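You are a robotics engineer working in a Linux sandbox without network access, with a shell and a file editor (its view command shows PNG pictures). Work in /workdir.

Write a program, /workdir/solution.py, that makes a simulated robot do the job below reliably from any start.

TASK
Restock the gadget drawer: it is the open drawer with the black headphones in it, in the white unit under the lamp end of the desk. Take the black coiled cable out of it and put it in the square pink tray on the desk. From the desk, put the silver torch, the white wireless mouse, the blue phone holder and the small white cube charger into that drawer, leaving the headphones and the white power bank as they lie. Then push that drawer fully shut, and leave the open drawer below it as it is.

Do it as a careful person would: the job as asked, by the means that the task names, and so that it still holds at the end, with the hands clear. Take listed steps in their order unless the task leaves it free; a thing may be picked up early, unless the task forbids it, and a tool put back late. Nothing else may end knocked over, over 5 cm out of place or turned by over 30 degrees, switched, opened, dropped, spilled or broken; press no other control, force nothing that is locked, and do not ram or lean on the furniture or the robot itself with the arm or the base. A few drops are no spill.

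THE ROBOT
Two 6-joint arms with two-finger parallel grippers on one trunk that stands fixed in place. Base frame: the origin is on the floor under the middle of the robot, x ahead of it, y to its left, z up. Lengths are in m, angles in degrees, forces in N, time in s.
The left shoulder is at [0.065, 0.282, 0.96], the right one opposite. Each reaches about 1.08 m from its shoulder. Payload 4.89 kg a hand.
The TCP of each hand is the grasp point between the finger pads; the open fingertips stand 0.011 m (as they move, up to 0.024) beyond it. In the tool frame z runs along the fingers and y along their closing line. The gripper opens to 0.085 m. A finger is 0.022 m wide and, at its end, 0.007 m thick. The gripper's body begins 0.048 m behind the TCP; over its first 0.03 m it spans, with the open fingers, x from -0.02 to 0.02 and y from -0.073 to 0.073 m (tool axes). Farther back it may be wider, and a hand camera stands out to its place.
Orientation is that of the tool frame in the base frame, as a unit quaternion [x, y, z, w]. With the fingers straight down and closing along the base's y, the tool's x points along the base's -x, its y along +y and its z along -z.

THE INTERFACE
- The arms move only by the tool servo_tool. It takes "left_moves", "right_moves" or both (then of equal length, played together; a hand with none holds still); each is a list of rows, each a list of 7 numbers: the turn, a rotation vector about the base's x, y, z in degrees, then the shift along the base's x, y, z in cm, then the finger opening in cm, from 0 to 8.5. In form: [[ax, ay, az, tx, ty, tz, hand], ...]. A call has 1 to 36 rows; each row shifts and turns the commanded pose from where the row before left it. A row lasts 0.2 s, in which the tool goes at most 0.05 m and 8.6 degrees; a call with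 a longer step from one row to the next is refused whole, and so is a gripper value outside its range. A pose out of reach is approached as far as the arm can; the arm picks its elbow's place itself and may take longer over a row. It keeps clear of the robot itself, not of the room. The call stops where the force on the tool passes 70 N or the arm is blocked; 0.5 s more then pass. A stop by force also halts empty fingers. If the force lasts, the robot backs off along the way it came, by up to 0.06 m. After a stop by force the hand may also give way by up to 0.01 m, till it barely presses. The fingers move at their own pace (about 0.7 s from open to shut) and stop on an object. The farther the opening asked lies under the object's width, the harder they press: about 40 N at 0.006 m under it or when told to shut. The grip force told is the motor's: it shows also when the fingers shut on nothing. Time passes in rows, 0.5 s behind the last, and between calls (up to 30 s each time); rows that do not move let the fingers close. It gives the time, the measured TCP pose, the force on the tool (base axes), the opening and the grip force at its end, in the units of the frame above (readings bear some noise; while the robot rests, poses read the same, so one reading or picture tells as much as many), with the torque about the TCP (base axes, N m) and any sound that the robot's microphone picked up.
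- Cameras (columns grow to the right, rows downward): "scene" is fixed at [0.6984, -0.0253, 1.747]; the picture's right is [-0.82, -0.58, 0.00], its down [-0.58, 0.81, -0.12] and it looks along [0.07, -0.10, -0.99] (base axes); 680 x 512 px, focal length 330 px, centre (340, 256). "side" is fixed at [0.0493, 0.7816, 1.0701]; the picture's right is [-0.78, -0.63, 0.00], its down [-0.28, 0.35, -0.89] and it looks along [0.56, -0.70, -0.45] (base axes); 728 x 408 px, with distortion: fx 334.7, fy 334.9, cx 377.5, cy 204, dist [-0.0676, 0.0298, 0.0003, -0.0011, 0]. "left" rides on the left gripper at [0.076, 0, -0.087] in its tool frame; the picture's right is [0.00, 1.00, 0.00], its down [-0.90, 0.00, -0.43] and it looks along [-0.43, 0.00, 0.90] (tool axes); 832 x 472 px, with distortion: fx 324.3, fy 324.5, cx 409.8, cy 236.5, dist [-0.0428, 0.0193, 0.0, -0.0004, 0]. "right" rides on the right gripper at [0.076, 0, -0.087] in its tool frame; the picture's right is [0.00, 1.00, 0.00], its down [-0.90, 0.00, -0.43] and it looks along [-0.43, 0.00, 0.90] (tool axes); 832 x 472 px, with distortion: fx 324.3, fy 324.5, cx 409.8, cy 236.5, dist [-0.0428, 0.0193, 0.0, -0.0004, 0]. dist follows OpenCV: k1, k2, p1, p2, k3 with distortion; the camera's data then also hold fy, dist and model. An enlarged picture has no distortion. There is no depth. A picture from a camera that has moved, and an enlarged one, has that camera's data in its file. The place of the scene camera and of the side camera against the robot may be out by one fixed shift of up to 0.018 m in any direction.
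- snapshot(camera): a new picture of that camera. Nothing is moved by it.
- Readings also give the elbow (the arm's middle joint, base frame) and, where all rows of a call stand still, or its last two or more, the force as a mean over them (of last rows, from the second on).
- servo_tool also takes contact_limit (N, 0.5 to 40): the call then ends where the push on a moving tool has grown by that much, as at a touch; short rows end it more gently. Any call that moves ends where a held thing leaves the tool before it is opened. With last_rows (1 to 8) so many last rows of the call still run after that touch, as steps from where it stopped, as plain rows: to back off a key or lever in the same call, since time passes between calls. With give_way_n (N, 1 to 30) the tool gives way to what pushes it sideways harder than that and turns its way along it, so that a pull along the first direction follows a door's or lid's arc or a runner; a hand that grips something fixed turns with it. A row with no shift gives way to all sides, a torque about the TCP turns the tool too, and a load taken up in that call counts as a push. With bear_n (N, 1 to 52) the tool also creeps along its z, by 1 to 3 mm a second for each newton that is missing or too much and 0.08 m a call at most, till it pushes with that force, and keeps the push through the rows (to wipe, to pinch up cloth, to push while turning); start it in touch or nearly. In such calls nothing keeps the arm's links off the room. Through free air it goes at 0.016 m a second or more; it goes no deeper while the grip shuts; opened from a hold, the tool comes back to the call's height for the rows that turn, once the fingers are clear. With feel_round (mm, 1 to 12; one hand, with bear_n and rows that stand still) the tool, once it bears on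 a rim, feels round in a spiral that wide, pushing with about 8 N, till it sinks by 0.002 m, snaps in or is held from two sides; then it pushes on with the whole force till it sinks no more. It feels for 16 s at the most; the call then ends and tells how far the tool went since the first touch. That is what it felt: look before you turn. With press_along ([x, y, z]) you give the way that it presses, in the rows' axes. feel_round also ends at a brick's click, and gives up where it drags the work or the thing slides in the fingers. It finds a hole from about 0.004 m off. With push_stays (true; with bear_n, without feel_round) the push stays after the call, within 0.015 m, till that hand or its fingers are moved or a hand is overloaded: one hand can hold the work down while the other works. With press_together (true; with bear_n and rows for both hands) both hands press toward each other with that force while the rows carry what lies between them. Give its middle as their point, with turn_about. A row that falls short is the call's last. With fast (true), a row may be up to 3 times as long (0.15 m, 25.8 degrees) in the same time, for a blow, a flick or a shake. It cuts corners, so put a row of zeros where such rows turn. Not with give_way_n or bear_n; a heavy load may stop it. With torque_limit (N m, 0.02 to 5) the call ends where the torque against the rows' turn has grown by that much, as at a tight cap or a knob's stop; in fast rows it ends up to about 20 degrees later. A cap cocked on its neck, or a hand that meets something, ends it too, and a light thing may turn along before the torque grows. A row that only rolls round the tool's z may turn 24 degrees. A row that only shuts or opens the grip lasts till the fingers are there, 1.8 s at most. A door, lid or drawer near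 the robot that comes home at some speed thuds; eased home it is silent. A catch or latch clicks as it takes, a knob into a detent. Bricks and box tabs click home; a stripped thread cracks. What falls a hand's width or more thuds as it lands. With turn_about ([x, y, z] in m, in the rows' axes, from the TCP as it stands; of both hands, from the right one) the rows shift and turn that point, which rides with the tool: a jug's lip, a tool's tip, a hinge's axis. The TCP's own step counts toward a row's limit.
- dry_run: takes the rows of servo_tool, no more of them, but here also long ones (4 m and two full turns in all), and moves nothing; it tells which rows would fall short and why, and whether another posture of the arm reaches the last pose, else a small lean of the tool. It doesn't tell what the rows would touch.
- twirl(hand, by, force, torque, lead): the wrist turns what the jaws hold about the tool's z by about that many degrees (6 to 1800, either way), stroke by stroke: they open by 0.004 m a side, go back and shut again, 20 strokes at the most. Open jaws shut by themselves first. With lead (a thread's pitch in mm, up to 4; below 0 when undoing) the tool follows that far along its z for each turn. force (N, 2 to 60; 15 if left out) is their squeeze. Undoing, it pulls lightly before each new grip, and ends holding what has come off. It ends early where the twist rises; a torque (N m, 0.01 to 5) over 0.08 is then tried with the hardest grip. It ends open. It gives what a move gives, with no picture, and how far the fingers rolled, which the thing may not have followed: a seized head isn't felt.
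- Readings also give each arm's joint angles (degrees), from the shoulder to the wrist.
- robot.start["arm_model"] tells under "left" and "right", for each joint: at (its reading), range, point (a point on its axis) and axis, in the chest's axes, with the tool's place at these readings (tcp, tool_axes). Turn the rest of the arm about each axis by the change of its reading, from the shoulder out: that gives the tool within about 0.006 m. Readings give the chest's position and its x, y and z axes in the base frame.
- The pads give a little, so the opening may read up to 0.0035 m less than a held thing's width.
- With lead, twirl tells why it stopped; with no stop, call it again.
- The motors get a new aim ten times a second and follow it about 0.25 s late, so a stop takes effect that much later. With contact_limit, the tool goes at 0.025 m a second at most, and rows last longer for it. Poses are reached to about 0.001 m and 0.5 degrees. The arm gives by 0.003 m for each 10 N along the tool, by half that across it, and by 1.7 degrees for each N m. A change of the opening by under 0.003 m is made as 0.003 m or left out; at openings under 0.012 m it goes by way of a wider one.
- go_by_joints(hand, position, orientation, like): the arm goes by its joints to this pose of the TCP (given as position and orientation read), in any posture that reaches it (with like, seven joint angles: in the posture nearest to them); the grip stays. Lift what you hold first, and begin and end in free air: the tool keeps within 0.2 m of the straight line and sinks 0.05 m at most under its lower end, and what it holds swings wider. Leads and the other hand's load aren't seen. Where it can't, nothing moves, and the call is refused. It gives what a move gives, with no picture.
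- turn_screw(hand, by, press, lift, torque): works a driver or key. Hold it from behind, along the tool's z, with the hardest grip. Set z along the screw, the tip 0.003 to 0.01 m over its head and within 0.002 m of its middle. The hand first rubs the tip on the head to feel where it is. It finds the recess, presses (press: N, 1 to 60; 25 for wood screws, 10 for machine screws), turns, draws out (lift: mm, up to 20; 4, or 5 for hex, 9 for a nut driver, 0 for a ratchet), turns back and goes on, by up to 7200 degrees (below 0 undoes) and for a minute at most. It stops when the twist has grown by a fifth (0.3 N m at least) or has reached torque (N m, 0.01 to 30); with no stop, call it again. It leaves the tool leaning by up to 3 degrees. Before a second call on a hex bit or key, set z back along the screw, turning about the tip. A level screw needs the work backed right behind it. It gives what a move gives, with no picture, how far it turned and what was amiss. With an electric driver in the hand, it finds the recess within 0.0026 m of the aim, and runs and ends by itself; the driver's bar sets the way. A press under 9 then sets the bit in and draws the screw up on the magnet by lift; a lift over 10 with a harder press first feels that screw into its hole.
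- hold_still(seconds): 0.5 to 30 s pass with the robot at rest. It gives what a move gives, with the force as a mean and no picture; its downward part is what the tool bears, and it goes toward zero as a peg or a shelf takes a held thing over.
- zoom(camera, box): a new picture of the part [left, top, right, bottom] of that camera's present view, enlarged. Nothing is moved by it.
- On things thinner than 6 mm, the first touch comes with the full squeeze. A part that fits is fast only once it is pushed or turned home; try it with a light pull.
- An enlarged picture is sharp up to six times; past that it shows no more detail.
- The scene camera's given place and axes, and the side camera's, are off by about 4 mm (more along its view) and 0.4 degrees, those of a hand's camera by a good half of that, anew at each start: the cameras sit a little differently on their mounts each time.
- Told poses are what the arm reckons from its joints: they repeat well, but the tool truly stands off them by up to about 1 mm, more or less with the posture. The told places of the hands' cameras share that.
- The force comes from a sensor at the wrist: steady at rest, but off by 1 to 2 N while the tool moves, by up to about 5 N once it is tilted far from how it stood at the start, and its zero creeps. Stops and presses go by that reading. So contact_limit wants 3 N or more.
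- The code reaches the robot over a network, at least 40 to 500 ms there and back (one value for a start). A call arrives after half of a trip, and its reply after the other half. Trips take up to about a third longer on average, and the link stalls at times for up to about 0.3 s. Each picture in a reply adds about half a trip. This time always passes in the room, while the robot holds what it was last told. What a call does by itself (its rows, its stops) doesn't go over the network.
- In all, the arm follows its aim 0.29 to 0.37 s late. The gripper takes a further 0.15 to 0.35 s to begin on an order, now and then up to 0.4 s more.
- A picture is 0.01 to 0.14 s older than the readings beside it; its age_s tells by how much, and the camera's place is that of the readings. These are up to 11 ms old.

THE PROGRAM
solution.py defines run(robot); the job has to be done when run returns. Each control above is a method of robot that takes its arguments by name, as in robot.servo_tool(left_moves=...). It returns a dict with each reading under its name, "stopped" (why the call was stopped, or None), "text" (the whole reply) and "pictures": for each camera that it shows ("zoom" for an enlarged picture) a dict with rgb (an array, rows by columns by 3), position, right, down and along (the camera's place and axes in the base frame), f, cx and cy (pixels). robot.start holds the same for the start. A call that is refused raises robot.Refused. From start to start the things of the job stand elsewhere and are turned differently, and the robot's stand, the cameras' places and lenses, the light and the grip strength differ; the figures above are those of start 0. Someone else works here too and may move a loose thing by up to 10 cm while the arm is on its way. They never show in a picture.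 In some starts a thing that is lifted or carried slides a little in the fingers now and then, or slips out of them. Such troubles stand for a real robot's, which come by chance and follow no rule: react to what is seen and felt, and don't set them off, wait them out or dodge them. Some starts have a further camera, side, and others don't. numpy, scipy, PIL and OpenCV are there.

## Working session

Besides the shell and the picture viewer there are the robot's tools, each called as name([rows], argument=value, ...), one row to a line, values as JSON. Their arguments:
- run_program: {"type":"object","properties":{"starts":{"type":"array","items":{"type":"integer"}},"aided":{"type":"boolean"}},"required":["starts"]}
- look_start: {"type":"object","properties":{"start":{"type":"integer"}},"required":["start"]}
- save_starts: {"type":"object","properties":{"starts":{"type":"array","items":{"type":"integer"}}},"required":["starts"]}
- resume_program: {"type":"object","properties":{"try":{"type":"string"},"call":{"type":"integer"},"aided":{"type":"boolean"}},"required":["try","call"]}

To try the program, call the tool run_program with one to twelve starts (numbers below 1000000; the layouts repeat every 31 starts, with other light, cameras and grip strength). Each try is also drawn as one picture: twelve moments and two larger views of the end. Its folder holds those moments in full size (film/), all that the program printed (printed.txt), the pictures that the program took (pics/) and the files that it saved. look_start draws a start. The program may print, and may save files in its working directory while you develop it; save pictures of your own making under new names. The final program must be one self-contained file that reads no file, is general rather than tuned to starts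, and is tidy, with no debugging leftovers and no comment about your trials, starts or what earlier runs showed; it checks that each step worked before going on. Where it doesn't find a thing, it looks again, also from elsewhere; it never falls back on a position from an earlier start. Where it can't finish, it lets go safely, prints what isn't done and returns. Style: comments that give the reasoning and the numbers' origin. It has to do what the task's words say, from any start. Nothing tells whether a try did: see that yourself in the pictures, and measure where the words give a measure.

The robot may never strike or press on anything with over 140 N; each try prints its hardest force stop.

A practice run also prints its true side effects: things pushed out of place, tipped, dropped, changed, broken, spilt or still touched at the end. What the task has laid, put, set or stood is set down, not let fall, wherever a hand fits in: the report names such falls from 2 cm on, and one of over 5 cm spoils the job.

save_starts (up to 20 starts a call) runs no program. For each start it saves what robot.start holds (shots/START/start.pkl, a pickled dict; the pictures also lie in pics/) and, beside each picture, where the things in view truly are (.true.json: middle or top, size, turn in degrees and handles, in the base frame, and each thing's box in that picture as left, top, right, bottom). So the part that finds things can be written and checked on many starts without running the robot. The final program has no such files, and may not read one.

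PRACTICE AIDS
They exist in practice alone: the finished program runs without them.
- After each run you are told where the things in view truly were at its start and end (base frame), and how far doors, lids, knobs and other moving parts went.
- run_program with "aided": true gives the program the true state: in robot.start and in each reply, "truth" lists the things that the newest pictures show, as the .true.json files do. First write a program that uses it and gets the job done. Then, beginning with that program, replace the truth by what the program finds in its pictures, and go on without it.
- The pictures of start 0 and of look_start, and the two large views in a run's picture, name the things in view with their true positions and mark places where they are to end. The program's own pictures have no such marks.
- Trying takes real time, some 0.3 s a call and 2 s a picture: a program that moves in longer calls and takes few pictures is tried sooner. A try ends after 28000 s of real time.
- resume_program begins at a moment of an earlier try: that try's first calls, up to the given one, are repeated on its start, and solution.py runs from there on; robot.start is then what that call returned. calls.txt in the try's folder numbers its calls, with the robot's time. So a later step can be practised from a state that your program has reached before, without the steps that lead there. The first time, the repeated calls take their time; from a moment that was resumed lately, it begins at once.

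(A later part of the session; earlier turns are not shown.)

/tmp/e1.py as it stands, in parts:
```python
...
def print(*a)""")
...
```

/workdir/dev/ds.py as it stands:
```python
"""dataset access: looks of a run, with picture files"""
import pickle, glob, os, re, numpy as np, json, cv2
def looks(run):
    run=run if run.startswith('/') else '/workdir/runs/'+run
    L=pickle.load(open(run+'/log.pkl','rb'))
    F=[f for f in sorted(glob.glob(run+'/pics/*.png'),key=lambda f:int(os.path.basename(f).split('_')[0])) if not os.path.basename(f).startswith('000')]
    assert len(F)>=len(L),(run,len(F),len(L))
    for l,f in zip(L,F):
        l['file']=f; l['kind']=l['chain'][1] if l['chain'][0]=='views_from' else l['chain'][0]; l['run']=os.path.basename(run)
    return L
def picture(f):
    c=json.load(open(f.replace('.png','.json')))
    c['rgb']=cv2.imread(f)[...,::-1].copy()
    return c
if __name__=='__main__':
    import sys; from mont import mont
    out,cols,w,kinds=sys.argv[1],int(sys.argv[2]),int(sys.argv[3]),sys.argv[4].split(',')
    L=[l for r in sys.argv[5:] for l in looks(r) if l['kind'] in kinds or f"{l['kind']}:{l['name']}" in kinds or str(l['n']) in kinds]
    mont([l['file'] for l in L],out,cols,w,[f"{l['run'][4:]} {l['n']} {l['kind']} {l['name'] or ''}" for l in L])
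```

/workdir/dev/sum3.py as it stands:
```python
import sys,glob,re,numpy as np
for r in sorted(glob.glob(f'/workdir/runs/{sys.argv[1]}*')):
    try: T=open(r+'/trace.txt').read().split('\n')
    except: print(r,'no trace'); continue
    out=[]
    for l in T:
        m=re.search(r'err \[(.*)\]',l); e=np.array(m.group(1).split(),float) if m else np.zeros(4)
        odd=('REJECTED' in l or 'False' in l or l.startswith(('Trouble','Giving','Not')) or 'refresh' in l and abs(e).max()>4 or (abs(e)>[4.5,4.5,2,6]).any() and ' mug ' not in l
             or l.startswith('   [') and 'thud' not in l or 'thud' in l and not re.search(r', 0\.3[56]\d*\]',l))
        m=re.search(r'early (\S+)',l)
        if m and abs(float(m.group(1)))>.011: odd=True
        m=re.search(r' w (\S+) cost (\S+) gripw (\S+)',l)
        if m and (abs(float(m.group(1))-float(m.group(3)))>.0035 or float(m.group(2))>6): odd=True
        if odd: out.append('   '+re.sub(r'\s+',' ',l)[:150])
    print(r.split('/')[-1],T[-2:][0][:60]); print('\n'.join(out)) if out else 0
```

run_program(starts=[51,52,53,54,55,56,57,58,59,75], aided=true)

```text
start 51: the program ran to its end; ended at 344 s after 161 calls; force stops 0; side effects: none; picture: runs/019_start51/film.png
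truly, at the start (base frame, m): coiled cable middle [0.482, 0.295, 0.294], turned 125.0 degrees; pink tray top [0.825, -0.07, 0.737], turned -90.0 degrees; torch middle [0.865, -0.53, 0.756], turned -33.0 degrees; inside of the left unit middle drawer top [0.575, 0.25, 0.287], turned -90.0 degrees; white wireless mouse middle [0.738, -0.221, 0.751], turned -82.0 degrees; blue phone holder middle [0.726, 0.097, 0.745], turned 167.0 degrees; small white charger middle [0.823, 0.095, 0.747], turned -29.0 degrees; left unit middle drawer middle [0.558, 0.25, 0.331], slid to 0.41 (shut 0.0, open 0.42); sticky notes middle [0.79, 0.33, 0.739], turned -82.0 degrees; wireless mouse scroll wheel middle [0.742, -0.248, 0.756], turned to 0.0 degrees (shut 0.0, open 360.0); marker pen middle [0.82, 0.19, 0.743], turned -20.0 degrees; lid middle [0.94, 0.36, 0.944], turned -90.0 degrees; pink tray middle [0.825, -0.07, 0.749], turned -90.0 degrees; water bottle middle [0.94, 0.36, 0.84], turned -90.0 degrees
truly, at the end (base frame, m): coiled cable middle [0.825, -0.067, 0.745], turned -145.0 degrees; pink tray top [0.825, -0.07, 0.737], turned -90.0 degrees; torch middle [0.842, 0.317, 0.309], turned -1.0 degrees; white wireless mouse middle [0.96, 0.252, 0.304], turned 1.0 degrees; blue phone holder middle [0.839, 0.256, 0.298], turned 90.0 degrees; small white charger middle [0.947, 0.179, 0.3], turned 0.0 degrees; left unit middle drawer middle [0.968, 0.25, 0.331], slid to 0.0 (shut 0.0, open 0.42)
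truly, parts that move: left unit middle drawer slides from 0 (shut) to 420 (open) mm: 410 at the start, -0 to 410 on the way, 0 at the end; wireless mouse scroll wheel turns from 0 (shut) to 360 (open) degrees: 0 at the start, 0 to 0 on the way, 0 at the end; tester key slides from 0 (shut) to 2 (open) mm: -0 at the start, -0 to -0 on the way, -0 at the end; battery charger switch slides from 0 (shut) to 12 (open) mm: 0 at the start, 0 to 0 on the way, 0 at the end; watch band box lid turns from 0 (shut) to 170 (open) degrees: -0 at the start, -0 to -0 on the way, -0 at the end; left unit second drawer slides from 0 (shut) to 420 (open) mm: 401.3 at the start, 401.3 to 401.3 on the way, 401.3 at the end; left unit top drawer slides from 0 (shut) to 420 (open) mm: 0 at the start, 0 to 0 on the way, 0 at the end; left unit fourth drawer slides from 0 (shut) to 420 (open) mm: 0 at the start, 0 to 0 on the way, 0 at the end
The drawer is restocked and shut.

start 52: the program ran to its end; ended at 453 s after 202 calls; force stops 0; side effects: none; picture: runs/019_start52/film.png
truly, at the start (base frame, m): coiled cable middle [0.485, 0.263, 0.294], turned -68.0 degrees; pink tray top [0.875, -0.12, 0.737], turned -90.0 degrees; torch middle [0.902, -0.537, 0.756], turned 22.0 degrees; inside of the left unit middle drawer top [0.625, 0.2, 0.287], turned -90.0 degrees; white wireless mouse middle [0.89, -0.343, 0.751], turned -119.0 degrees; blue phone holder middle [0.765, -0.005, 0.745], turned -45.0 degrees; small white charger middle [0.999, -0.011, 0.747], turned -155.0 degrees; left unit middle drawer middle [0.608, 0.2, 0.331], slid to 0.41 (shut 0.0, open 0.42); wireless mouse scroll wheel middle [0.877, -0.367, 0.756], turned to 0.0 degrees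 (shut 0.0, open 360.0); sticky notes middle [0.84, 0.28, 0.739], turned -82.0 degrees; pink tray middle [0.875, -0.12, 0.749], turned -90.0 degrees; lid middle [0.99, 0.31, 0.944], turned -90.0 degrees; marker pen middle [0.87, 0.14, 0.743], turned -20.0 degrees; water bottle middle [0.99, 0.31, 0.84], turned -90.0 degrees
truly, at the end (base frame, m): coiled cable middle [0.879, -0.124, 0.745], turned 151.0 degrees; pink tray top [0.875, -0.12, 0.737], turned -90.0 degrees; torch middle [0.886, 0.267, 0.309], turned -1.0 degrees; white wireless mouse middle [0.993, 0.2, 0.304], turned 0.0 degrees; blue phone holder middle [0.879, 0.204, 0.298], turned -90.0 degrees; small white charger middle [0.988, 0.127, 0.3], turned 180.0 degrees; left unit middle drawer middle [1.018, 0.2, 0.331], slid to 0.0 (shut 0.0, open 0.42)
truly, parts that move: left unit middle drawer slides from 0 (shut) to 420 (open) mm: 410 at the start, -0 to 410 on the way, 0 at the end; wireless mouse scroll wheel turns from 0 (shut) to 360 (open) degrees: 0 at the start, 0 to 0 on the way, 0 at the end; tester key slides from 0 (shut) to 2 (open) mm: -0 at the start, -0 to -0 on the way, -0 at the end; battery charger switch slides from 0 (shut) to 12 (open) mm: 0 at the start, 0 to 0 on the way, 0 at the end; left unit second drawer slides from 0 (shut) to 420 (open) mm: 401.3 at the start, 401.3 to 401.3 on the way, 401.3 at the end; waste bin bail turns from 0 (shut) to 120 (open) degrees: -0 at the start, -0 to -0 on the way, -0 at the end; left unit top drawer slides from 0 (shut) to 420 (open) mm: 0 at the start, 0 to 0 on the way, 0 at the end; left unit fourth drawer slides from 0 (shut) to 420 (open) mm: 0 at the start, 0 to 0 on the way, 0 at the end
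The drawer is restocked and shut.

start 53: the program ran to its end; ended at 673 s after 390 calls; force stops 0; side effects: none; picture: runs/019_start53/film.png
truly, at the start (base frame, m): coiled cable middle [0.479, 0.346, 0.294], turned -160.0 degrees; pink tray top [0.875, -0.07, 0.737], turned -90.0 degrees; torch middle [0.83, -0.413, 0.756], turned -111.0 degrees; inside of the left unit middle drawer top [0.625, 0.25, 0.287], turned -90.0 degrees; white wireless mouse middle [0.787, -0.236, 0.751], turned 109.0 degrees; blue phone holder middle [0.782, 0.051, 0.745], turned -41.0 degrees; small white charger middle [0.986, -0.1, 0.747], turned -106.0 degrees; left unit middle drawer middle [0.608, 0.25, 0.331], slid to 0.41 (shut 0.0, open 0.42); wireless mouse scroll wheel middle [0.778, -0.211, 0.756], turned to 0.0 degrees (shut 0.0, open 360.0); pink tray middle [0.875, -0.07, 0.749], turned -90.0 degrees; sticky notes middle [0.84, 0.33, 0.739], turned -82.0 degrees; lid middle [0.99, 0.36, 0.944], turned -90.0 degrees
truly, at the end (base frame, m): coiled cable middle [0.869, -0.07, 0.745], turned -32.0 degrees; pink tray top [0.875, -0.07, 0.737], turned -90.0 degrees; torch middle [0.887, 0.314, 0.309], turned -1.0 degrees; white wireless mouse middle [1.003, 0.242, 0.304], turned -92.0 degrees; blue phone holder middle [0.889, 0.255, 0.298], turned -90.0 degrees; small white charger middle [0.986, -0.1, 0.747], turned -106.0 degrees; left unit middle drawer middle [1.018, 0.25, 0.331], slid to -0.0 (shut 0.0, open 0.42)
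truly, parts that move: left unit middle drawer slides from 0 (shut) to 420 (open) mm: 410 at the start, -0 to 410 on the way, -0 at the end; wireless mouse scroll wheel turns from 0 (shut) to 360 (open) degrees: 0 at the start, 0 to 0 on the way, 0 at the end; tester key slides from 0 (shut) to 2 (open) mm: -0 at the start, -0 to -0 on the way, -0 at the end; battery charger switch slides from 0 (shut) to 12 (open) mm: 0 at the start, 0 to 0 on the way, 0 at the end; left unit second drawer slides from 0 (shut) to 420 (open) mm: 401.3 at the start, 401.3 to 401.3 on the way, 401.3 at the end; waste bin bail turns from 0 (shut) to 120 (open) degrees: -0 at the start, -0 to -0 on the way, -0 at the end; left unit top drawer slides from 0 (shut) to 420 (open) mm: 0 at the start, 0 to 0 on the way, 0 at the end; left unit fourth drawer slides from 0 (shut) to 420 (open) mm: 0 at the start, 0 to 0 on the way, 0 at the end
Trouble: neither arm can take the small white cube charger where it lies
Trouble: neither arm can take the small white cube charger where it lies
Trouble: neither arm can take the small white cube charger where it lies
Trouble: neither arm can take the small white cube charger where it lies
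Trouble: neither arm can take the small white cube charger where it lies
Trouble: neither arm can take the small white cube charger where it lies
Trouble: neither arm can take the small white cube charger where it lies
Trouble: neither arm can take the small white cube charger where it lies
The drawer is restocked and shut.

start 54: the program ran to its end; ended at 341 s after 161 calls; force stops 0; side effects: none; picture: runs/019_start54/film.png
truly, at the start (base frame, m): coiled cable middle [0.417, 0.358, 0.294], turned 62.0 degrees; pink tray top [0.825, -0.02, 0.737], turned -90.0 degrees; torch middle [0.811, -0.404, 0.756], turned -5.0 degrees; inside of the left unit middle drawer top [0.575, 0.3, 0.287], turned -90.0 degrees; white wireless mouse middle [0.765, -0.15, 0.751], turned -90.0 degrees; blue phone holder middle [0.791, 0.148, 0.745], turned 16.0 degrees; small white charger middle [0.908, 0.131, 0.747], turned -158.0 degrees; left unit middle drawer middle [0.558, 0.3, 0.331], slid to 0.41 (shut 0.0, open 0.42); wireless mouse scroll wheel middle [0.765, -0.177, 0.756], turned to 0.0 degrees (shut 0.0, open 360.0); pink tray middle [0.825, -0.02, 0.749], turned -90.0 degrees; sticky notes middle [0.79, 0.38, 0.739], turned -82.0 degrees; lid middle [0.94, 0.41, 0.944], turned -90.0 degrees; marker pen middle [0.82, 0.24, 0.743], turned -20.0 degrees; water bottle middle [0.94, 0.41, 0.84], turned -90.0 degrees
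truly, at the end (base frame, m): coiled cable middle [0.817, -0.025, 0.745], turned -28.0 degrees; pink tray top [0.825, -0.02, 0.737], turned -90.0 degrees; torch middle [0.827, 0.369, 0.309], turned 179.0 degrees; white wireless mouse middle [0.943, 0.3, 0.304], turned 0.0 degrees; blue phone holder middle [0.828, 0.307, 0.298], turned -90.0 degrees; small white charger middle [0.936, 0.229, 0.3], turned 180.0 degrees; left unit middle drawer middle [0.968, 0.3, 0.331], slid to -0.0 (shut 0.0, open 0.42)
truly, parts that move: left unit middle drawer slides from 0 (shut) to 420 (open) mm: 410 at the start, -0 to 410.1 on the way, -0 at the end; wireless mouse scroll wheel turns from 0 (shut) to 360 (open) degrees: 0 at the start, 0 to 0 on the way, -0 at the end; tester key slides from 0 (shut) to 2 (open) mm: -0 at the start, -0 to -0 on the way, -0 at the end; battery charger switch slides from 0 (shut) to 12 (open) mm: 0 at the start, 0 to 0 on the way, 0 at the end; left unit second drawer slides from 0 (shut) to 420 (open) mm: 401.3 at the start, 401.3 to 401.3 on the way, 401.3 at the end; waste bin bail turns from 0 (shut) to 120 (open) degrees: -0 at the start, -0 to -0 on the way, -0 at the end; left unit top drawer slides from 0 (shut) to 420 (open) mm: 0 at the start, 0 to 0 on the way, 0 at the end; left unit fourth drawer slides from 0 (shut) to 420 (open) mm: 0 at the start, 0 to 0 on the way, 0 at the end
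The drawer is restocked and shut.

start 55: the program ran to its end; ended at 414 s after 183 calls; force stops 0; side effects: none; picture: runs/019_start55/film.png
truly, at the start (base frame, m): coiled cable middle [0.442, 0.376, 0.294], turned 64.0 degrees; pink tray top [0.825, -0.02, 0.737], turned -90.0 degrees; torch middle [0.821, -0.334, 0.756], turned 105.0 degrees; inside of the left unit middle drawer top [0.575, 0.3, 0.287], turned -90.0 degrees; white wireless mouse middle [0.885, -0.149, 0.751], turned -10.0 degrees; blue phone holder middle [0.725, 0.117, 0.745], turned 72.0 degrees; small white charger middle [0.829, 0.148, 0.747], turned -150.0 degrees; left unit middle drawer middle [0.558, 0.3, 0.331], slid to 0.41 (shut 0.0, open 0.42); pink tray middle [0.825, -0.02, 0.749], turned -90.0 degrees; wireless mouse scroll wheel middle [0.911, -0.154, 0.756], turned to 0.0 degrees (shut 0.0, open 360.0); lid middle [0.94, 0.41, 0.944], turned -90.0 degrees; sticky notes middle [0.79, 0.38, 0.739], turned -82.0 degrees; water bottle middle [0.94, 0.41, 0.84], turned -90.0 degrees; marker pen middle [0.82, 0.24, 0.743], turned -20.0 degrees
truly, at the end (base frame, m): coiled cable middle [0.819, -0.018, 0.745], turned -31.0 degrees; pink tray top [0.825, -0.02, 0.737], turned -90.0 degrees; torch middle [0.845, 0.367, 0.309], turned -1.0 degrees; white wireless mouse middle [0.958, 0.301, 0.304], turned 0.0 degrees; blue phone holder middle [0.831, 0.306, 0.298], turned 0.0 degrees; small white charger middle [0.952, 0.192, 0.3], turned -90.0 degrees; left unit middle drawer middle [0.968, 0.3, 0.331], slid to 0.0 (shut 0.0, open 0.42)
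truly, parts that move: left unit middle drawer slides from 0 (shut) to 420 (open) mm: 410 at the start, -0 to 410 on the way, 0 at the end; wireless mouse scroll wheel turns from 0 (shut) to 360 (open) degrees: 0 at the start, 0 to 0 on the way, 0 at the end; tester key slides from 0 (shut) to 2 (open) mm: -0 at the start, -0 to -0 on the way, -0 at the end; battery charger switch slides from 0 (shut) to 12 (open) mm: 0 at the start, 0 to 0 on the way, 0 at the end; watch band box lid turns from 0 (shut) to 170 (open) degrees: -0 at the start, -0 to -0 on the way, -0 at the end; left unit second drawer slides from 0 (shut) to 420 (open) mm: 401.3 at the start, 401.3 to 401.3 on the way, 401.3 at the end; waste bin bail turns from 0 (shut) to 120 (open) degrees: -0 at the start, -0 to -0 on the way, -0 at the end; left unit top drawer slides from 0 (shut) to 420 (open) mm: 0 at the start, 0 to 0 on the way, 0 at the end
The drawer is restocked and shut.

start 56: the program ran to its end; ended at 380 s after 161 calls; force stops 0; side effects: none; picture: runs/019_start56/film.png
truly, at the start (base frame, m): coiled cable middle [0.41, 0.381, 0.294], turned 29.0 degrees; pink tray top [0.875, -0.02, 0.737], turned -90.0 degrees; torch middle [0.922, -0.214, 0.756], turned -65.0 degrees; inside of the left unit middle drawer top [0.625, 0.3, 0.287], turned -90.0 degrees; white wireless mouse middle [0.771, -0.155, 0.751], turned 96.0 degrees; blue phone holder middle [0.989, 0.111, 0.745], turned 39.0 degrees; small white charger middle [0.881, 0.166, 0.747], turned 61.0 degrees; left unit middle drawer middle [0.608, 0.3, 0.331], slid to 0.41 (shut 0.0, open 0.42); wireless mouse scroll wheel middle [0.768, -0.128, 0.756], turned to 0.0 degrees (shut 0.0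, open 360.0); sticky notes middle [0.84, 0.38, 0.739], turned -82.0 degrees; marker pen middle [0.87, 0.24, 0.743], turned -20.0 degrees
truly, at the end (base frame, m): coiled cable middle [0.88, -0.02, 0.745], turned 150.0 degrees; pink tray top [0.875, -0.02, 0.737], turned -90.0 degrees; torch middle [0.885, 0.365, 0.309], turned 0.0 degrees; white wireless mouse middle [0.995, 0.299, 0.304], turned -180.0 degrees; blue phone holder middle [0.874, 0.305, 0.298], turned -2.0 degrees; small white charger middle [0.988, 0.228, 0.3], turned 1.0 degrees; left unit middle drawer middle [1.018, 0.3, 0.331], slid to 0.0 (shut 0.0, open 0.42)
truly, parts that move: left unit middle drawer slides from 0 (shut) to 420 (open) mm: 410 at the start, -0 to 410 on the way, 0 at the end; wireless mouse scroll wheel turns from 0 (shut) to 360 (open) degrees: 0 at the start, 0 to 0 on the way, -0 at the end; tester key slides from 0 (shut) to 2 (open) mm: -0 at the start, -0 to -0 on the way, -0 at the end; battery charger switch slides from 0 (shut) to 12 (open) mm: 0 at the start, 0 to 0 on the way, 0 at the end; left unit second drawer slides from 0 (shut) to 420 (open) mm: 401.3 at the start, 401.3 to 401.3 on the way, 401.3 at the end; lavalier microphone box lid turns from 0 (shut) to 170 (open) degrees: -0 at the start, -0 to -0 on the way, -0 at the end; waste bin bail turns from 0 (shut) to 120 (open) degrees: -0 at the start, -0 to -0 on the way, -0 at the end; left unit top drawer slides from 0 (shut) to 420 (open) mm: 0 at the start, 0 to 0 on the way, 0 at the end
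The drawer is restocked and shut.

start 57: the program ran to its end; ended at 359 s after 162 calls; force stops 0; side effects: none; picture: runs/019_start57/film.png
truly, at the start (base frame, m): coiled cable middle [0.387, 0.228, 0.294], turned 166.0 degrees; pink tray top [0.825, -0.12, 0.737], turned -90.0 degrees; torch middle [0.831, -0.416, 0.756], turned -129.0 degrees; inside of the left unit middle drawer top [0.575, 0.2, 0.287], turned -90.0 degrees; white wireless mouse middle [0.765, -0.25, 0.751], turned -90.0 degrees; blue phone holder middle [0.919, 0.035, 0.745], turned 75.0 degrees; small white charger middle [0.708, 0.06, 0.747], turned 149.0 degrees; left unit middle drawer middle [0.558, 0.2, 0.331], slid to 0.41 (shut 0.0, open 0.42); wireless mouse scroll wheel middle [0.765, -0.277, 0.756], turned to 0.0 degrees (shut 0.0, open 360.0); lid middle [0.94, 0.31, 0.944], turned -90.0 degrees; pink tray middle [0.825, -0.12, 0.749], turned -90.0 degrees; sticky notes middle [0.79, 0.28, 0.739], turned -82.0 degrees; water bottle middle [0.94, 0.31, 0.84], turned -90.0 degrees; rechargeable battery middle [0.997, -0.5, 0.745], turned -94.0 degrees; marker pen middle [0.82, 0.14, 0.743], turned -20.0 degrees; rechargeable battery middle [1.035, -0.5, 0.745], turned -90.0 degrees
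truly, at the end (base frame, m): coiled cable middle [0.818, -0.122, 0.745], turned -30.0 degrees; pink tray top [0.825, -0.12, 0.737], turned -90.0 degrees; torch middle [0.85, 0.264, 0.309], turned 179.0 degrees; white wireless mouse middle [0.958, 0.198, 0.304], turned -3.0 degrees; blue phone holder middle [0.836, 0.198, 0.298], turned 1.0 degrees; small white charger middle [0.958, 0.091, 0.3], turned -90.0 degrees; left unit middle drawer middle [0.968, 0.2, 0.331], slid to -0.0 (shut 0.0, open 0.42)
truly, parts that move: left unit middle drawer slides from 0 (shut) to 420 (open) mm: 410 at the start, -0 to 410 on the way, -0 at the end; wireless mouse scroll wheel turns from 0 (shut) to 360 (open) degrees: 0 at the start, 0 to 0 on the way, -0 at the end; tester key slides from 0 (shut) to 2 (open) mm: -0 at the start, -0 to -0 on the way, -0 at the end; battery charger switch slides from 0 (shut) to 12 (open) mm: 0 at the start, 0 to 0 on the way, 0 at the end; left unit second drawer slides from 0 (shut) to 420 (open) mm: 401.3 at the start, 401.3 to 401.3 on the way, 401.3 at the end; lavalier microphone box lid turns from 0 (shut) to 170 (open) degrees: -0 at the start, -0 to -0 on the way, -0 at the end; waste bin bail turns from 0 (shut) to 120 (open) degrees: -0 at the start, -0 to -0 on the way, -0 at the end; left unit top drawer slides from 0 (shut) to 420 (open) mm: 0 at the start, 0 to 0 on the way, 0 at the end
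The drawer is restocked and shut.

start 58: the program ran to its end; ended at 387 s after 169 calls; force stops 0; side effects: none; picture: runs/019_start58/film.png
truly, at the start (base frame, m): coiled cable middle [0.518, 0.321, 0.294], turned -96.0 degrees; pink tray top [0.875, -0.07, 0.737], turned -90.0 degrees; torch middle [0.81, -0.386, 0.756], turned -18.0 degrees; inside of the left unit middle drawer top [0.625, 0.25, 0.287], turned -90.0 degrees; white wireless mouse middle [0.848, -0.221, 0.751], turned -51.0 degrees; blue phone holder middle [0.992, 0.067, 0.745], turned -69.0 degrees; small white charger middle [0.813, 0.08, 0.747], turned -72.0 degrees; left unit middle drawer middle [0.608, 0.25, 0.331], slid to 0.41 (shut 0.0, open 0.42); wireless mouse scroll wheel middle [0.865, -0.242, 0.756], turned to 0.0 degrees (shut 0.0, open 360.0); pink tray middle [0.875, -0.07, 0.749], turned -90.0 degrees; sticky notes middle [0.84, 0.33, 0.739], turned -82.0 degrees; marker pen middle [0.87, 0.19, 0.743], turned -20.0 degrees
truly, at the end (base frame, m): coiled cable middle [0.884, -0.051, 0.745], turned 167.0 degrees; pink tray top [0.875, -0.07, 0.737], turned -90.0 degrees; torch middle [0.911, 0.317, 0.309], turned 0.0 degrees; white wireless mouse middle [0.997, 0.232, 0.304], turned -91.0 degrees; blue phone holder middle [0.887, 0.257, 0.298], turned 2.0 degrees; small white charger middle [1.009, 0.142, 0.3], turned -90.0 degrees; left unit middle drawer middle [1.018, 0.25, 0.331], slid to 0.0 (shut 0.0, open 0.42)
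truly, parts that move: left unit middle drawer slides from 0 (shut) to 420 (open) mm: 410 at the start, -0 to 410 on the way, 0 at the end; wireless mouse scroll wheel turns from 0 (shut) to 360 (open) degrees: 0 at the start, 0 to 0 on the way, 0 at the end; tester key slides from 0 (shut) to 2 (open) mm: -0 at the start, -0 to -0 on the way, -0 at the end; battery charger switch slides from 0 (shut) to 12 (open) mm: 0 at the start, 0 to 0 on the way, 0 at the end; watch band box lid turns from 0 (shut) to 170 (open) degrees: -0 at the start, -0 to -0 on the way, -0 at the end; left unit second drawer slides from 0 (shut) to 420 (open) mm: 401.3 at the start, 401.3 to 401.3 on the way, 401.3 at the end; left unit top drawer slides from 0 (shut) to 420 (open) mm: 0 at the start, 0 to 0 on the way, 0 at the end; lavalier microphone box lid turns from 0 (shut) to 170 (open) degrees: -0 at the start, -0 to -0 on the way, -0 at the end
The drawer is restocked and shut.

start 59: the program ran to its end; ended at 411 s after 202 calls; force stops 0; side effects: none; picture: runs/019_start59/film.png
truly, at the start (base frame, m): coiled cable middle [0.481, 0.266, 0.294], turned -180.0 degrees; pink tray top [0.875, -0.12, 0.737], turned -90.0 degrees; torch middle [0.864, -0.45, 0.756], turned 112.0 degrees; inside of the left unit middle drawer top [0.625, 0.2, 0.287], turned -90.0 degrees; white wireless mouse middle [0.815, -0.25, 0.751], turned -90.0 degrees; blue phone holder middle [0.79, -0.003, 0.745], turned -136.0 degrees; small white charger middle [0.951, 0.03, 0.747], turned 61.0 degrees; left unit middle drawer middle [0.608, 0.2, 0.331], slid to 0.41 (shut 0.0, open 0.42); sticky notes middle [0.84, 0.28, 0.739], turned -82.0 degrees; lid middle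 [0.99, 0.31, 0.944], turned -90.0 degrees; marker pen middle [0.87, 0.14, 0.743], turned -20.0 degrees; wireless mouse scroll wheel middle [0.815, -0.277, 0.756], turned to 0.0 degrees (shut 0.0, open 360.0); water bottle middle [0.99, 0.31, 0.84], turned -90.0 degrees; pink tray middle [0.875, -0.12, 0.749], turned -90.0 degrees; mug middle [1.05, 0.2, 0.781], turned 50.0 degrees
truly, at the end (base frame, m): coiled cable middle [0.867, -0.121, 0.745], turned 11.0 degrees; pink tray top [0.875, -0.12, 0.737], turned -90.0 degrees; torch middle [0.888, 0.268, 0.309], turned 0.0 degrees; white wireless mouse middle [1.006, 0.2, 0.304], turned 0.0 degrees; blue phone holder middle [0.886, 0.207, 0.298], turned -179.0 degrees; small white charger middle [0.991, 0.13, 0.3], turned 0.0 degrees; left unit middle drawer middle [1.018, 0.2, 0.331], slid to 0.0 (shut 0.0, open 0.42)
truly, parts that move: left unit middle drawer slides from 0 (shut) to 420 (open) mm: 410 at the start, -0 to 410 on the way, 0 at the end; wireless mouse scroll wheel turns from 0 (shut) to 360 (open) degrees: 0 at the start, 0 to 0 on the way, 0 at the end; tester key slides from 0 (shut) to 2 (open) mm: -0 at the start, -0 to -0 on the way, -0 at the end; battery charger switch slides from 0 (shut) to 12 (open) mm: 0 at the start, 0 to 0 on the way, 0 at the end; left unit second drawer slides from 0 (shut) to 420 (open) mm: 401.3 at the start, 401.3 to 401.3 on the way, 401.3 at the end; waste bin bail turns from 0 (shut) to 120 (open) degrees: -0 at the start, -0 to -0 on the way, -0 at the end; left unit top drawer slides from 0 (shut) to 420 (open) mm: 0 at the start, 0 to 0 on the way, 0 at the end; left unit fourth drawer slides from 0 (shut) to 420 (open) mm: 0 at the start, 0 to 0 on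 the way, 0 at the end
The drawer is restocked and shut.

start 75: the program ran to its end; ended at 522 s after 224 calls; force stops 0; side effects: none; picture: runs/019_start75/film.png
truly, at the start (base frame, m): coiled cable middle [0.462, 0.387, 0.294], turned -91.0 degrees; pink tray top [0.925, -0.02, 0.737], turned -90.0 degrees; torch middle [0.927, -0.426, 0.756], turned 93.0 degrees; inside of the left unit middle drawer top [0.675, 0.3, 0.287], turned -90.0 degrees; white wireless mouse middle [0.894, -0.256, 0.751], turned 36.0 degrees; blue phone holder middle [0.927, 0.116, 0.745], turned 47.0 degrees; small white charger middle [0.989, 0.316, 0.747], turned -75.0 degrees; left unit middle drawer middle [0.658, 0.3, 0.331], slid to 0.41 (shut 0.0, open 0.42); wireless mouse scroll wheel middle [0.916, -0.24, 0.756], turned to 0.0 degrees (shut 0.0, open 360.0); sticky notes middle [0.89, 0.38, 0.739], turned -82.0 degrees; marker pen middle [0.92, 0.24, 0.743], turned -20.0 degrees; pink tray middle [0.925, -0.02, 0.749], turned -90.0 degrees; lid middle [1.04, 0.41, 0.944], turned -90.0 degrees; water bottle middle [1.04, 0.41, 0.84], turned -90.0 degrees
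truly, at the end (base frame, m): coiled cable middle [0.933, -0.008, 0.745], turned 170.0 degrees; pink tray top [0.925, -0.02, 0.737], turned -90.0 degrees; torch middle [0.937, 0.361, 0.305], turned 3.0 degrees; white wireless mouse middle [1.056, 0.299, 0.304], turned -1.0 degrees; blue phone holder middle [0.936, 0.305, 0.298], turned 89.0 degrees; small white charger middle [1.062, 0.179, 0.3], turned 180.0 degrees; left unit middle drawer middle [1.068, 0.3, 0.331], slid to 0.0 (shut 0.0, open 0.42)
truly, parts that move: left unit middle drawer slides from 0 (shut) to 420 (open) mm: 410 at the start, -0 to 410 on the way, 0 at the end; wireless mouse scroll wheel turns from 0 (shut) to 360 (open) degrees: 0 at the start, 0 to 0.3 on the way, 0.3 at the end; tester key slides from 0 (shut) to 2 (open) mm: -0 at the start, -0 to -0 on the way, -0 at the end; battery charger switch slides from 0 (shut) to 12 (open) mm: 0 at the start, 0 to 0 on the way, 0 at the end; left unit second drawer slides from 0 (shut) to 420 (open) mm: 401.3 at the start, 401.3 to 401.3 on the way, 401.3 at the end; waste bin bail turns from 0 (shut) to 120 (open) degrees: -0 at the start, -0 to -0 on the way, -0 at the end; left unit top drawer slides from 0 (shut) to 420 (open) mm: 0 at the start, 0 to 0 on the way, 0 at the end; left unit fourth drawer slides from 0 (shut) to 420 (open) mm: 0 at the start, 0 to 0 on the way, 0 at the end
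Trouble: the white wireless mouse slipped out of the fingers
The drawer is restocked and shut.
```

```bash
cd /workdir && export OMP_NUM_THREADS=1; python3 dev/sum3.py 019; grep -n "charger" runs/019_start53/trace.txt | cut -c1-170; grep -h "cable" runs/019_start5[89]/trace.txt | cut -c1-170; grep -h "torch\|mouse" runs/019_start75/trace.txt | cut -c1-200
```

```text
019_start51 The drawer is restocked and shut.
    note confirm charger [ 0.528 0.18 0.287 -1.081] 0.66 ok err [ 5. 1. 0. -1.1]
019_start52 The drawer is restocked and shut.
    note confirm cable [ 0.874 -0.119 0.738 149.711] 0.52 ok err [-5. 5.5 0. -1.3]
019_start53 The drawer is restocked and shut.
    note survey bottle [0.99 0.354 0.734 4.297] 0.92 ok err [-0.1 -5.6 0. 0.3]
    note survey charger [ 0.991 -0.111 0.734 167.283] 0.23 REJECTED err [ 5.1 -10.6 0. -86.7]
    note survey charger [ 0.987 -0.103 0.734 252.291] 0.32 REJECTED err [ 1.1 -3.1 0. -1.7]
    note survey charger [ 0.976 -0.109 0.734 -12.973] 0.25 REJECTED err [-9.9 -8.5 0. 93. ]
    note survey charger [ 0.531 0.266 0.287 -5.405] 0.28 REJECTED err [-455.4 366.4 -447. 100.6]
    note survey charger [ 1.091 0.402 0.734 62.247] 0.22 REJECTED err [104.6 502.5 0. 168.2]
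    note survey charger [ 0.51 0.237 0.287 268.506] 0.30 ok err [-476.1 336.6 -447. 14.5]
   Trouble: neither arm can take the small white cube charger where it lies
    note survey charger [ 0.56 0.14 0.287 259.858] 0.29 ok err [-425.6 239.7 -447. 5.9]
   Trouble: neither arm can take the small white cube charger where it lies
    note survey charger [ 0.385 0.361 0.287 267.425] 0.33 ok err [-601.3 460.7 -447. 13.4]
   Trouble: neither arm can take the small white cube charger where it lies
    note survey charger [ 0.53 0.271 0.287 -2.162] 0.31 ok err [-455.8 370.5 -447. 103.8]
   Trouble: neither arm can take the small white cube charger where it lies
   Trouble: neither arm can take the small white cube charger where it lies
    note survey charger [ 0.511 0.264 0.287 83.926] 0.30 ok err [-474.9 364. -447. -170.1]
   Trouble: neither arm can take the small white cube charger where it lies
    note survey charger [ 0.631 0.257 0.287 90.413] 0.28 ok err [-354.9 357.2 -447. -163.6]
   Trouble: neither arm can take the small white cube charger where it lies
    note survey charger [ 0.53 0.271 0.287 -0. ] 0.30 ok err [-456.4 370.9 -447. 106. ]
   Trouble: neither arm can take the small white cube charger where it lies
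019_start54 The drawer is restocked and shut.
019_start55 The drawer is restocked and shut.
019_start56 The drawer is restocked and shut.
   [117] t=261.9 take holder left stance [0.982 0.113 0.766] [-52. 14. 14.] open 0.083 w 0.059 cost 10.9 gripw 0.0615
    note confirm charger [0.578 0.228 0.287 0. ] 0.69 ok err [ 6.5 -0.5 0. -1. ]
019_start57 The drawer is restocked and shut.
    note refresh power bank [0.444 0.096 0.287 0.368] 0.45 REJECTED err [ 24. -24.5 0. -2.6]
019_start58 The drawer is restocked and shut.
   [39] t=78.7 still_there cable False
019_start59 The drawer is restocked and shut.
    note confirm charger [0.579 0.13 0.287 1.091] 0.75 ok err [ 6.5 -0.5 0. 1.1]
019_start75 The drawer is restocked and shut.
   [59] t=131.4 still_there torch False
    note update torch [ 0.882 -0.431 0.734 99.008] 0.61 ok err [-2. 0. 15. -4.]
    note update torch [ 0.882 -0.43 0.734 98.971] 0.72 ok err [-2.5 0.5 15. -4. ]
    note confirm torch [ 0.837 0.106 0.734 80.33 ] 0.69 ok err [-2. 0. 15. -2.7]
    note update torch [ 0.834 0.106 0.734 77.785] 0.67 ok err [-4.5 0.5 15. -5.2]
    note confirm torch [ 0.519 0.364 0.287 -0.229] 0.82 ok err [-0.7 3. 15. -3.2]
    [112] t=249.9 right at [0.8843, -0.1111, 0.815] F [1.2, -1.3, 0.1] w 0.0474 | stopped in row 9 (right hand): the held thing left the tool; the comman
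   Trouble: the white wireless mouse slipped out of the fingers
8:      note survey charger [  0.991  -0.111   0.734 167.283] 0.23 REJECTED err [  5.1 -10.6   0.  -86.7]
12:      note survey charger [  0.987  -0.103   0.734 252.291] 0.32 REJECTED err [ 1.1 -3.1  0.  -1.7]
38:      note survey charger [  0.976  -0.109   0.734 -12.973] 0.25 REJECTED err [-9.9 -8.5  0.  93. ]
39:      note survey charger [ 0.531  0.266  0.287 -5.405] 0.28 REJECTED err [-455.4  366.4 -447.   100.6]
40:      note survey charger [ 1.091  0.402  0.734 62.247] 0.22 REJECTED err [104.6 502.5   0.  168.2]
41:      note survey charger [  0.51    0.237   0.287 268.506] 0.30 ok err [-476.1  336.6 -447.    14.5]
42:Trouble: neither arm can take the small white cube charger where it lies
43:      note survey charger [  0.56    0.14    0.287 259.858] 0.29 ok err [-425.6  239.7 -447.     5.9]
44:Trouble: neither arm can take the small white cube charger where it lies
45:      note survey charger [  0.385   0.361   0.287 267.425] 0.33 ok err [-601.3  460.7 -447.    13.4]
46:Trouble: neither arm can take the small white cube charger where it lies
47:      note survey charger [ 0.53   0.271  0.287 -2.162] 0.31 ok err [-455.8  370.5 -447.   103.8]
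48:Trouble: neither arm can take the small white cube charger where it lies
50:Trouble: neither arm can take the small white cube charger where it lies
51:      note survey charger [ 0.511  0.264  0.287 83.926] 0.30 ok err [-474.9  364.  -447.  -170.1]
52:Trouble: neither arm can take the small white cube charger where it lies
53:      note survey charger [ 0.631  0.257  0.287 90.413] 0.28 ok err [-354.9  357.2 -447.  -163.6]
54:Trouble: neither arm can take the small white cube charger where it lies
55:      note survey charger [ 0.53   0.271  0.287 -0.   ] 0.30 ok err [-456.4  370.9 -447.   106. ]
56:Trouble: neither arm can take the small white cube charger where it lies
      note survey cable [  0.519   0.322   0.287 264.49 ] 0.79 ok err [1.  0.5 0.  0.5]
      note update cable [  0.517   0.32    0.287 265.724] 0.67 ok err [-1.5 -0.5  0.   1.7]
[39] t=78.7 still_there cable False
      note update cable [  0.443   0.317   0.287 260.845] 0.58 ok err [ 0.  -1.   0.   0.8]
[45] t=86.4 still_there cable True
[48] t=93.3 take cable left stance [0.474 0.323 0.316] [81. 21. -0.] open 0.037 w 0.013 cost 1.0 gripw 0.0136
      release cable [  0.883  -0.05    0.738 168.   ] early 0.0003
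      note confirm cable [  0.884  -0.05    0.738 167.589] 0.64 ok err [-0.5  1.   0.   0.6]
      note confirm cable [  0.884  -0.05    0.738 167.589] 0.67 ok err [0.  1.  0.  0.6]
      note survey cable [  0.481   0.265   0.287 180.383] 0.77 ok err [-0.  -1.   0.   0.4]
      note update cable [  0.481   0.266   0.287 180.383] 0.75 ok err [ 0.5 -0.5  0.   0.4]
[39] t=68.5 still_there cable True
[42] t=74.6 take cable left stance [0.508 0.236 0.315] [  0. -14.  -0.] open 0.037 w 0.013 cost 0.6 gripw 0.0135
      release cable [ 0.867 -0.122  0.738 12.   ] early 0.0002
      note confirm cable [ 0.868 -0.121  0.738 10.766] 0.65 ok err [ 0.6 -0.4  0.  -0.2]
      note confirm cable [ 0.866 -0.121  0.738 10.766] 0.72 ok err [-1.4  0.1  0.  -0.2]
      note survey mouse [ 0.894 -0.259  0.734 35.927] 0.65 ok err [ 0.  -3.   0.  -0.1]
      note survey torch [ 0.926 -0.428  0.734 92.85 ] 0.67 ok err [-0.5 -2.5  0.  -0.1]
      note update torch [ 0.928 -0.426  0.734 93.07 ] 0.83 ok err [1.  0.5 0.  0.1]
[59] t=131.4 still_there torch False
      note update torch [ 0.882 -0.431  0.734 99.008] 0.61 ok err [-2.  0. 15. -4.]
      note update torch [ 0.882 -0.43   0.734 98.971] 0.72 ok err [-2.5  0.5 15.  -4. ]
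[68] t=143.2 still_there torch True
[71] t=152.6 take torch right stance [ 0.882 -0.432  0.761] [99. 14.  0.] open 0.054 w 0.03 cost 0.4 gripw 0.0296
      release torch [ 0.835  0.107  0.734 80.   ] early 0.0004
      note confirm torch [ 0.837  0.106  0.734 80.33 ] 0.69 ok err [-2.   0.  15.  -2.7]
      note update torch [ 0.834  0.106  0.734 77.785] 0.67 ok err [-4.5  0.5 15.  -5.2]
[87] t=188.1 still_there torch True
[90] t=197.3 take torch left stance [0.835 0.106 0.76 ] [77. -0.  0.] open 0.054 w 0.03 cost 0.0 gripw 0.0296
      release torch [ 0.52   0.365  0.287 -0.229] early -0.0001
      note confirm torch [ 0.519  0.364  0.287 -0.229] 0.82 ok err [-0.7  3.  15.  -3.2]
      note update mouse [ 0.895 -0.256  0.734 35.894] 0.79 ok err [ 0.5 -0.5  0.  -0.1]
[107] t=237.6 still_there mouse True
[110] t=246.2 take mouse right stance [ 0.89  -0.26   0.757] [36. 14. -0.] open 0.084 w 0.06 cost 0.3 gripw 0.0607
Trouble: the white wireless mouse slipped out of the fingers
      note survey mouse [ 0.866 -0.168  0.734 48.28 ] 0.64 ok err [ 0.5 -2.   0.   0.3]
      note update mouse [ 0.867 -0.166  0.734 48.213] 0.76 ok err [1.  0.  0.  0.2]
[140] t=302.6 still_there mouse True
[143] t=311.1 take mouse right stance [ 0.863 -0.17   0.758] [48. 14.  0.] open 0.084 w 0.06 cost 0.3 gripw 0.0603
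      release mouse [ 0.845  0.107  0.734 60.   ] early -0.0002
      note confirm mouse [ 0.846  0.107  0.734 60.   ] 0.79 ok err [1. 1. 0. 0.]
      note update mouse [ 0.845  0.107  0.734 60.017] 0.79 ok err [0. 1. 0. 0.]
[159] t=344.1 still_there mouse True
[162] t=353.0 take mouse left stance [0.843 0.103 0.755] [60. -0.  0.] open 0.084 w 0.06 cost 0.0 gripw 0.0611
      release mouse [ 0.633  0.299  0.287 -0.229] early 0.0003
      note confirm mouse [ 0.633  0.299  0.287 -0.229] 0.74 ok err [-0.   0.   0.  -0.2]
```

```bash
cd /workdir && python3 - <<'E'
import sys; sys.path.insert(0,'dev'); import ds
for l in ds.looks('019_start53'): print(l['n'],l['arm'][0],l['kind'],l['name'] or '',end=' | ')
E
```

```text
2 l find_furniture  | 4 l find_furniture  | 9 l survey_desk  | 12 l survey_desk  | 15 l survey_desk  | 20 r survey_desk  | 23 r survey_desk  | 26 r survey_desk  | 31 l survey_drawer  | 34 l survey_drawer  | 37 l survey_desk  | 40 l survey_desk  | 43 l survey_desk  | 48 r survey_desk  | 51 r survey_desk  | 54 r survey_desk  | 59 l look_again cable | 61 l approach cable | 68 l lay cable | 74 l release cable | 79 r look_again torch | 81 r approach torch | 87 r lay torch | 93 r release torch | 98 l look_again torch | 100 l approach torch | 107 l lay torch | 113 l release torch | 116 l look_again mouse | 118 l approach mouse | 125 l lay mouse | 131 l release mouse | 134 l look_again holder | 136 l approach holder | 143 l lay holder | 149 l release holder | 152 l survey_desk  | 155 l survey_desk  | 158 l survey_desk  | 163 r survey_desk  | 166 r survey_desk  | 169 r survey_desk  | 174 l survey_drawer  | 177 l survey_drawer  | 180 l survey_desk  | 183 l survey_desk  | 186 l survey_desk  | 191 r survey_desk  | 194 r survey_desk  | 197 r survey_desk  | 202 l survey_drawer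  | 205 l survey_drawer  | 208 l survey_drawer  | 211 l survey_drawer  | 214 l survey_desk  | 217 l survey_desk  | 220 l survey_desk  | 225 r survey_desk  | 228 r survey_desk  | 231 r survey_desk  | 236 l survey_drawer  | 239 l survey_drawer  | 242 l survey_desk  | 245 l survey_desk  | 248 l survey_desk  | 253 r survey_desk  | 256 r survey_desk  | 259 r survey_desk  | 264 l survey_drawer  | 267 l survey_drawer  | 270 l survey_desk  | 273 l survey_desk  | 276 l survey_desk  | 281 r survey_desk  | 284 r survey_desk  | 287 r survey_desk  | 292 l work  | 295 l survey_drawer  | 298 l survey_drawer  | 301 l survey_desk  | 304 l survey_desk  | 307 l survey_desk  | 312 r survey_desk  | 315 r survey_desk  | 318 r survey_desk  | 323 l survey_drawer  | 326 l survey_drawer  | 329 l survey_desk  | 332 l survey_desk  | 335 l survey_desk  | 340 r survey_desk  | 343 r survey_desk  | 346 r survey_desk  | 351 l survey_drawer  | 354 l survey_drawer  | 357 l survey_desk  | 360 l survey_desk  | 363 l survey_desk  | 368 r survey_desk  | 371 r survey_desk  | 374 r survey_desk  | 388 l shut_drawer  | 
```

```bash
cd /workdir/dev && python3 ds.py /workdir/v/a.png 2 780 12,15,20,40,43,183,186,191 019_start53
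```

```text
(no output)
```

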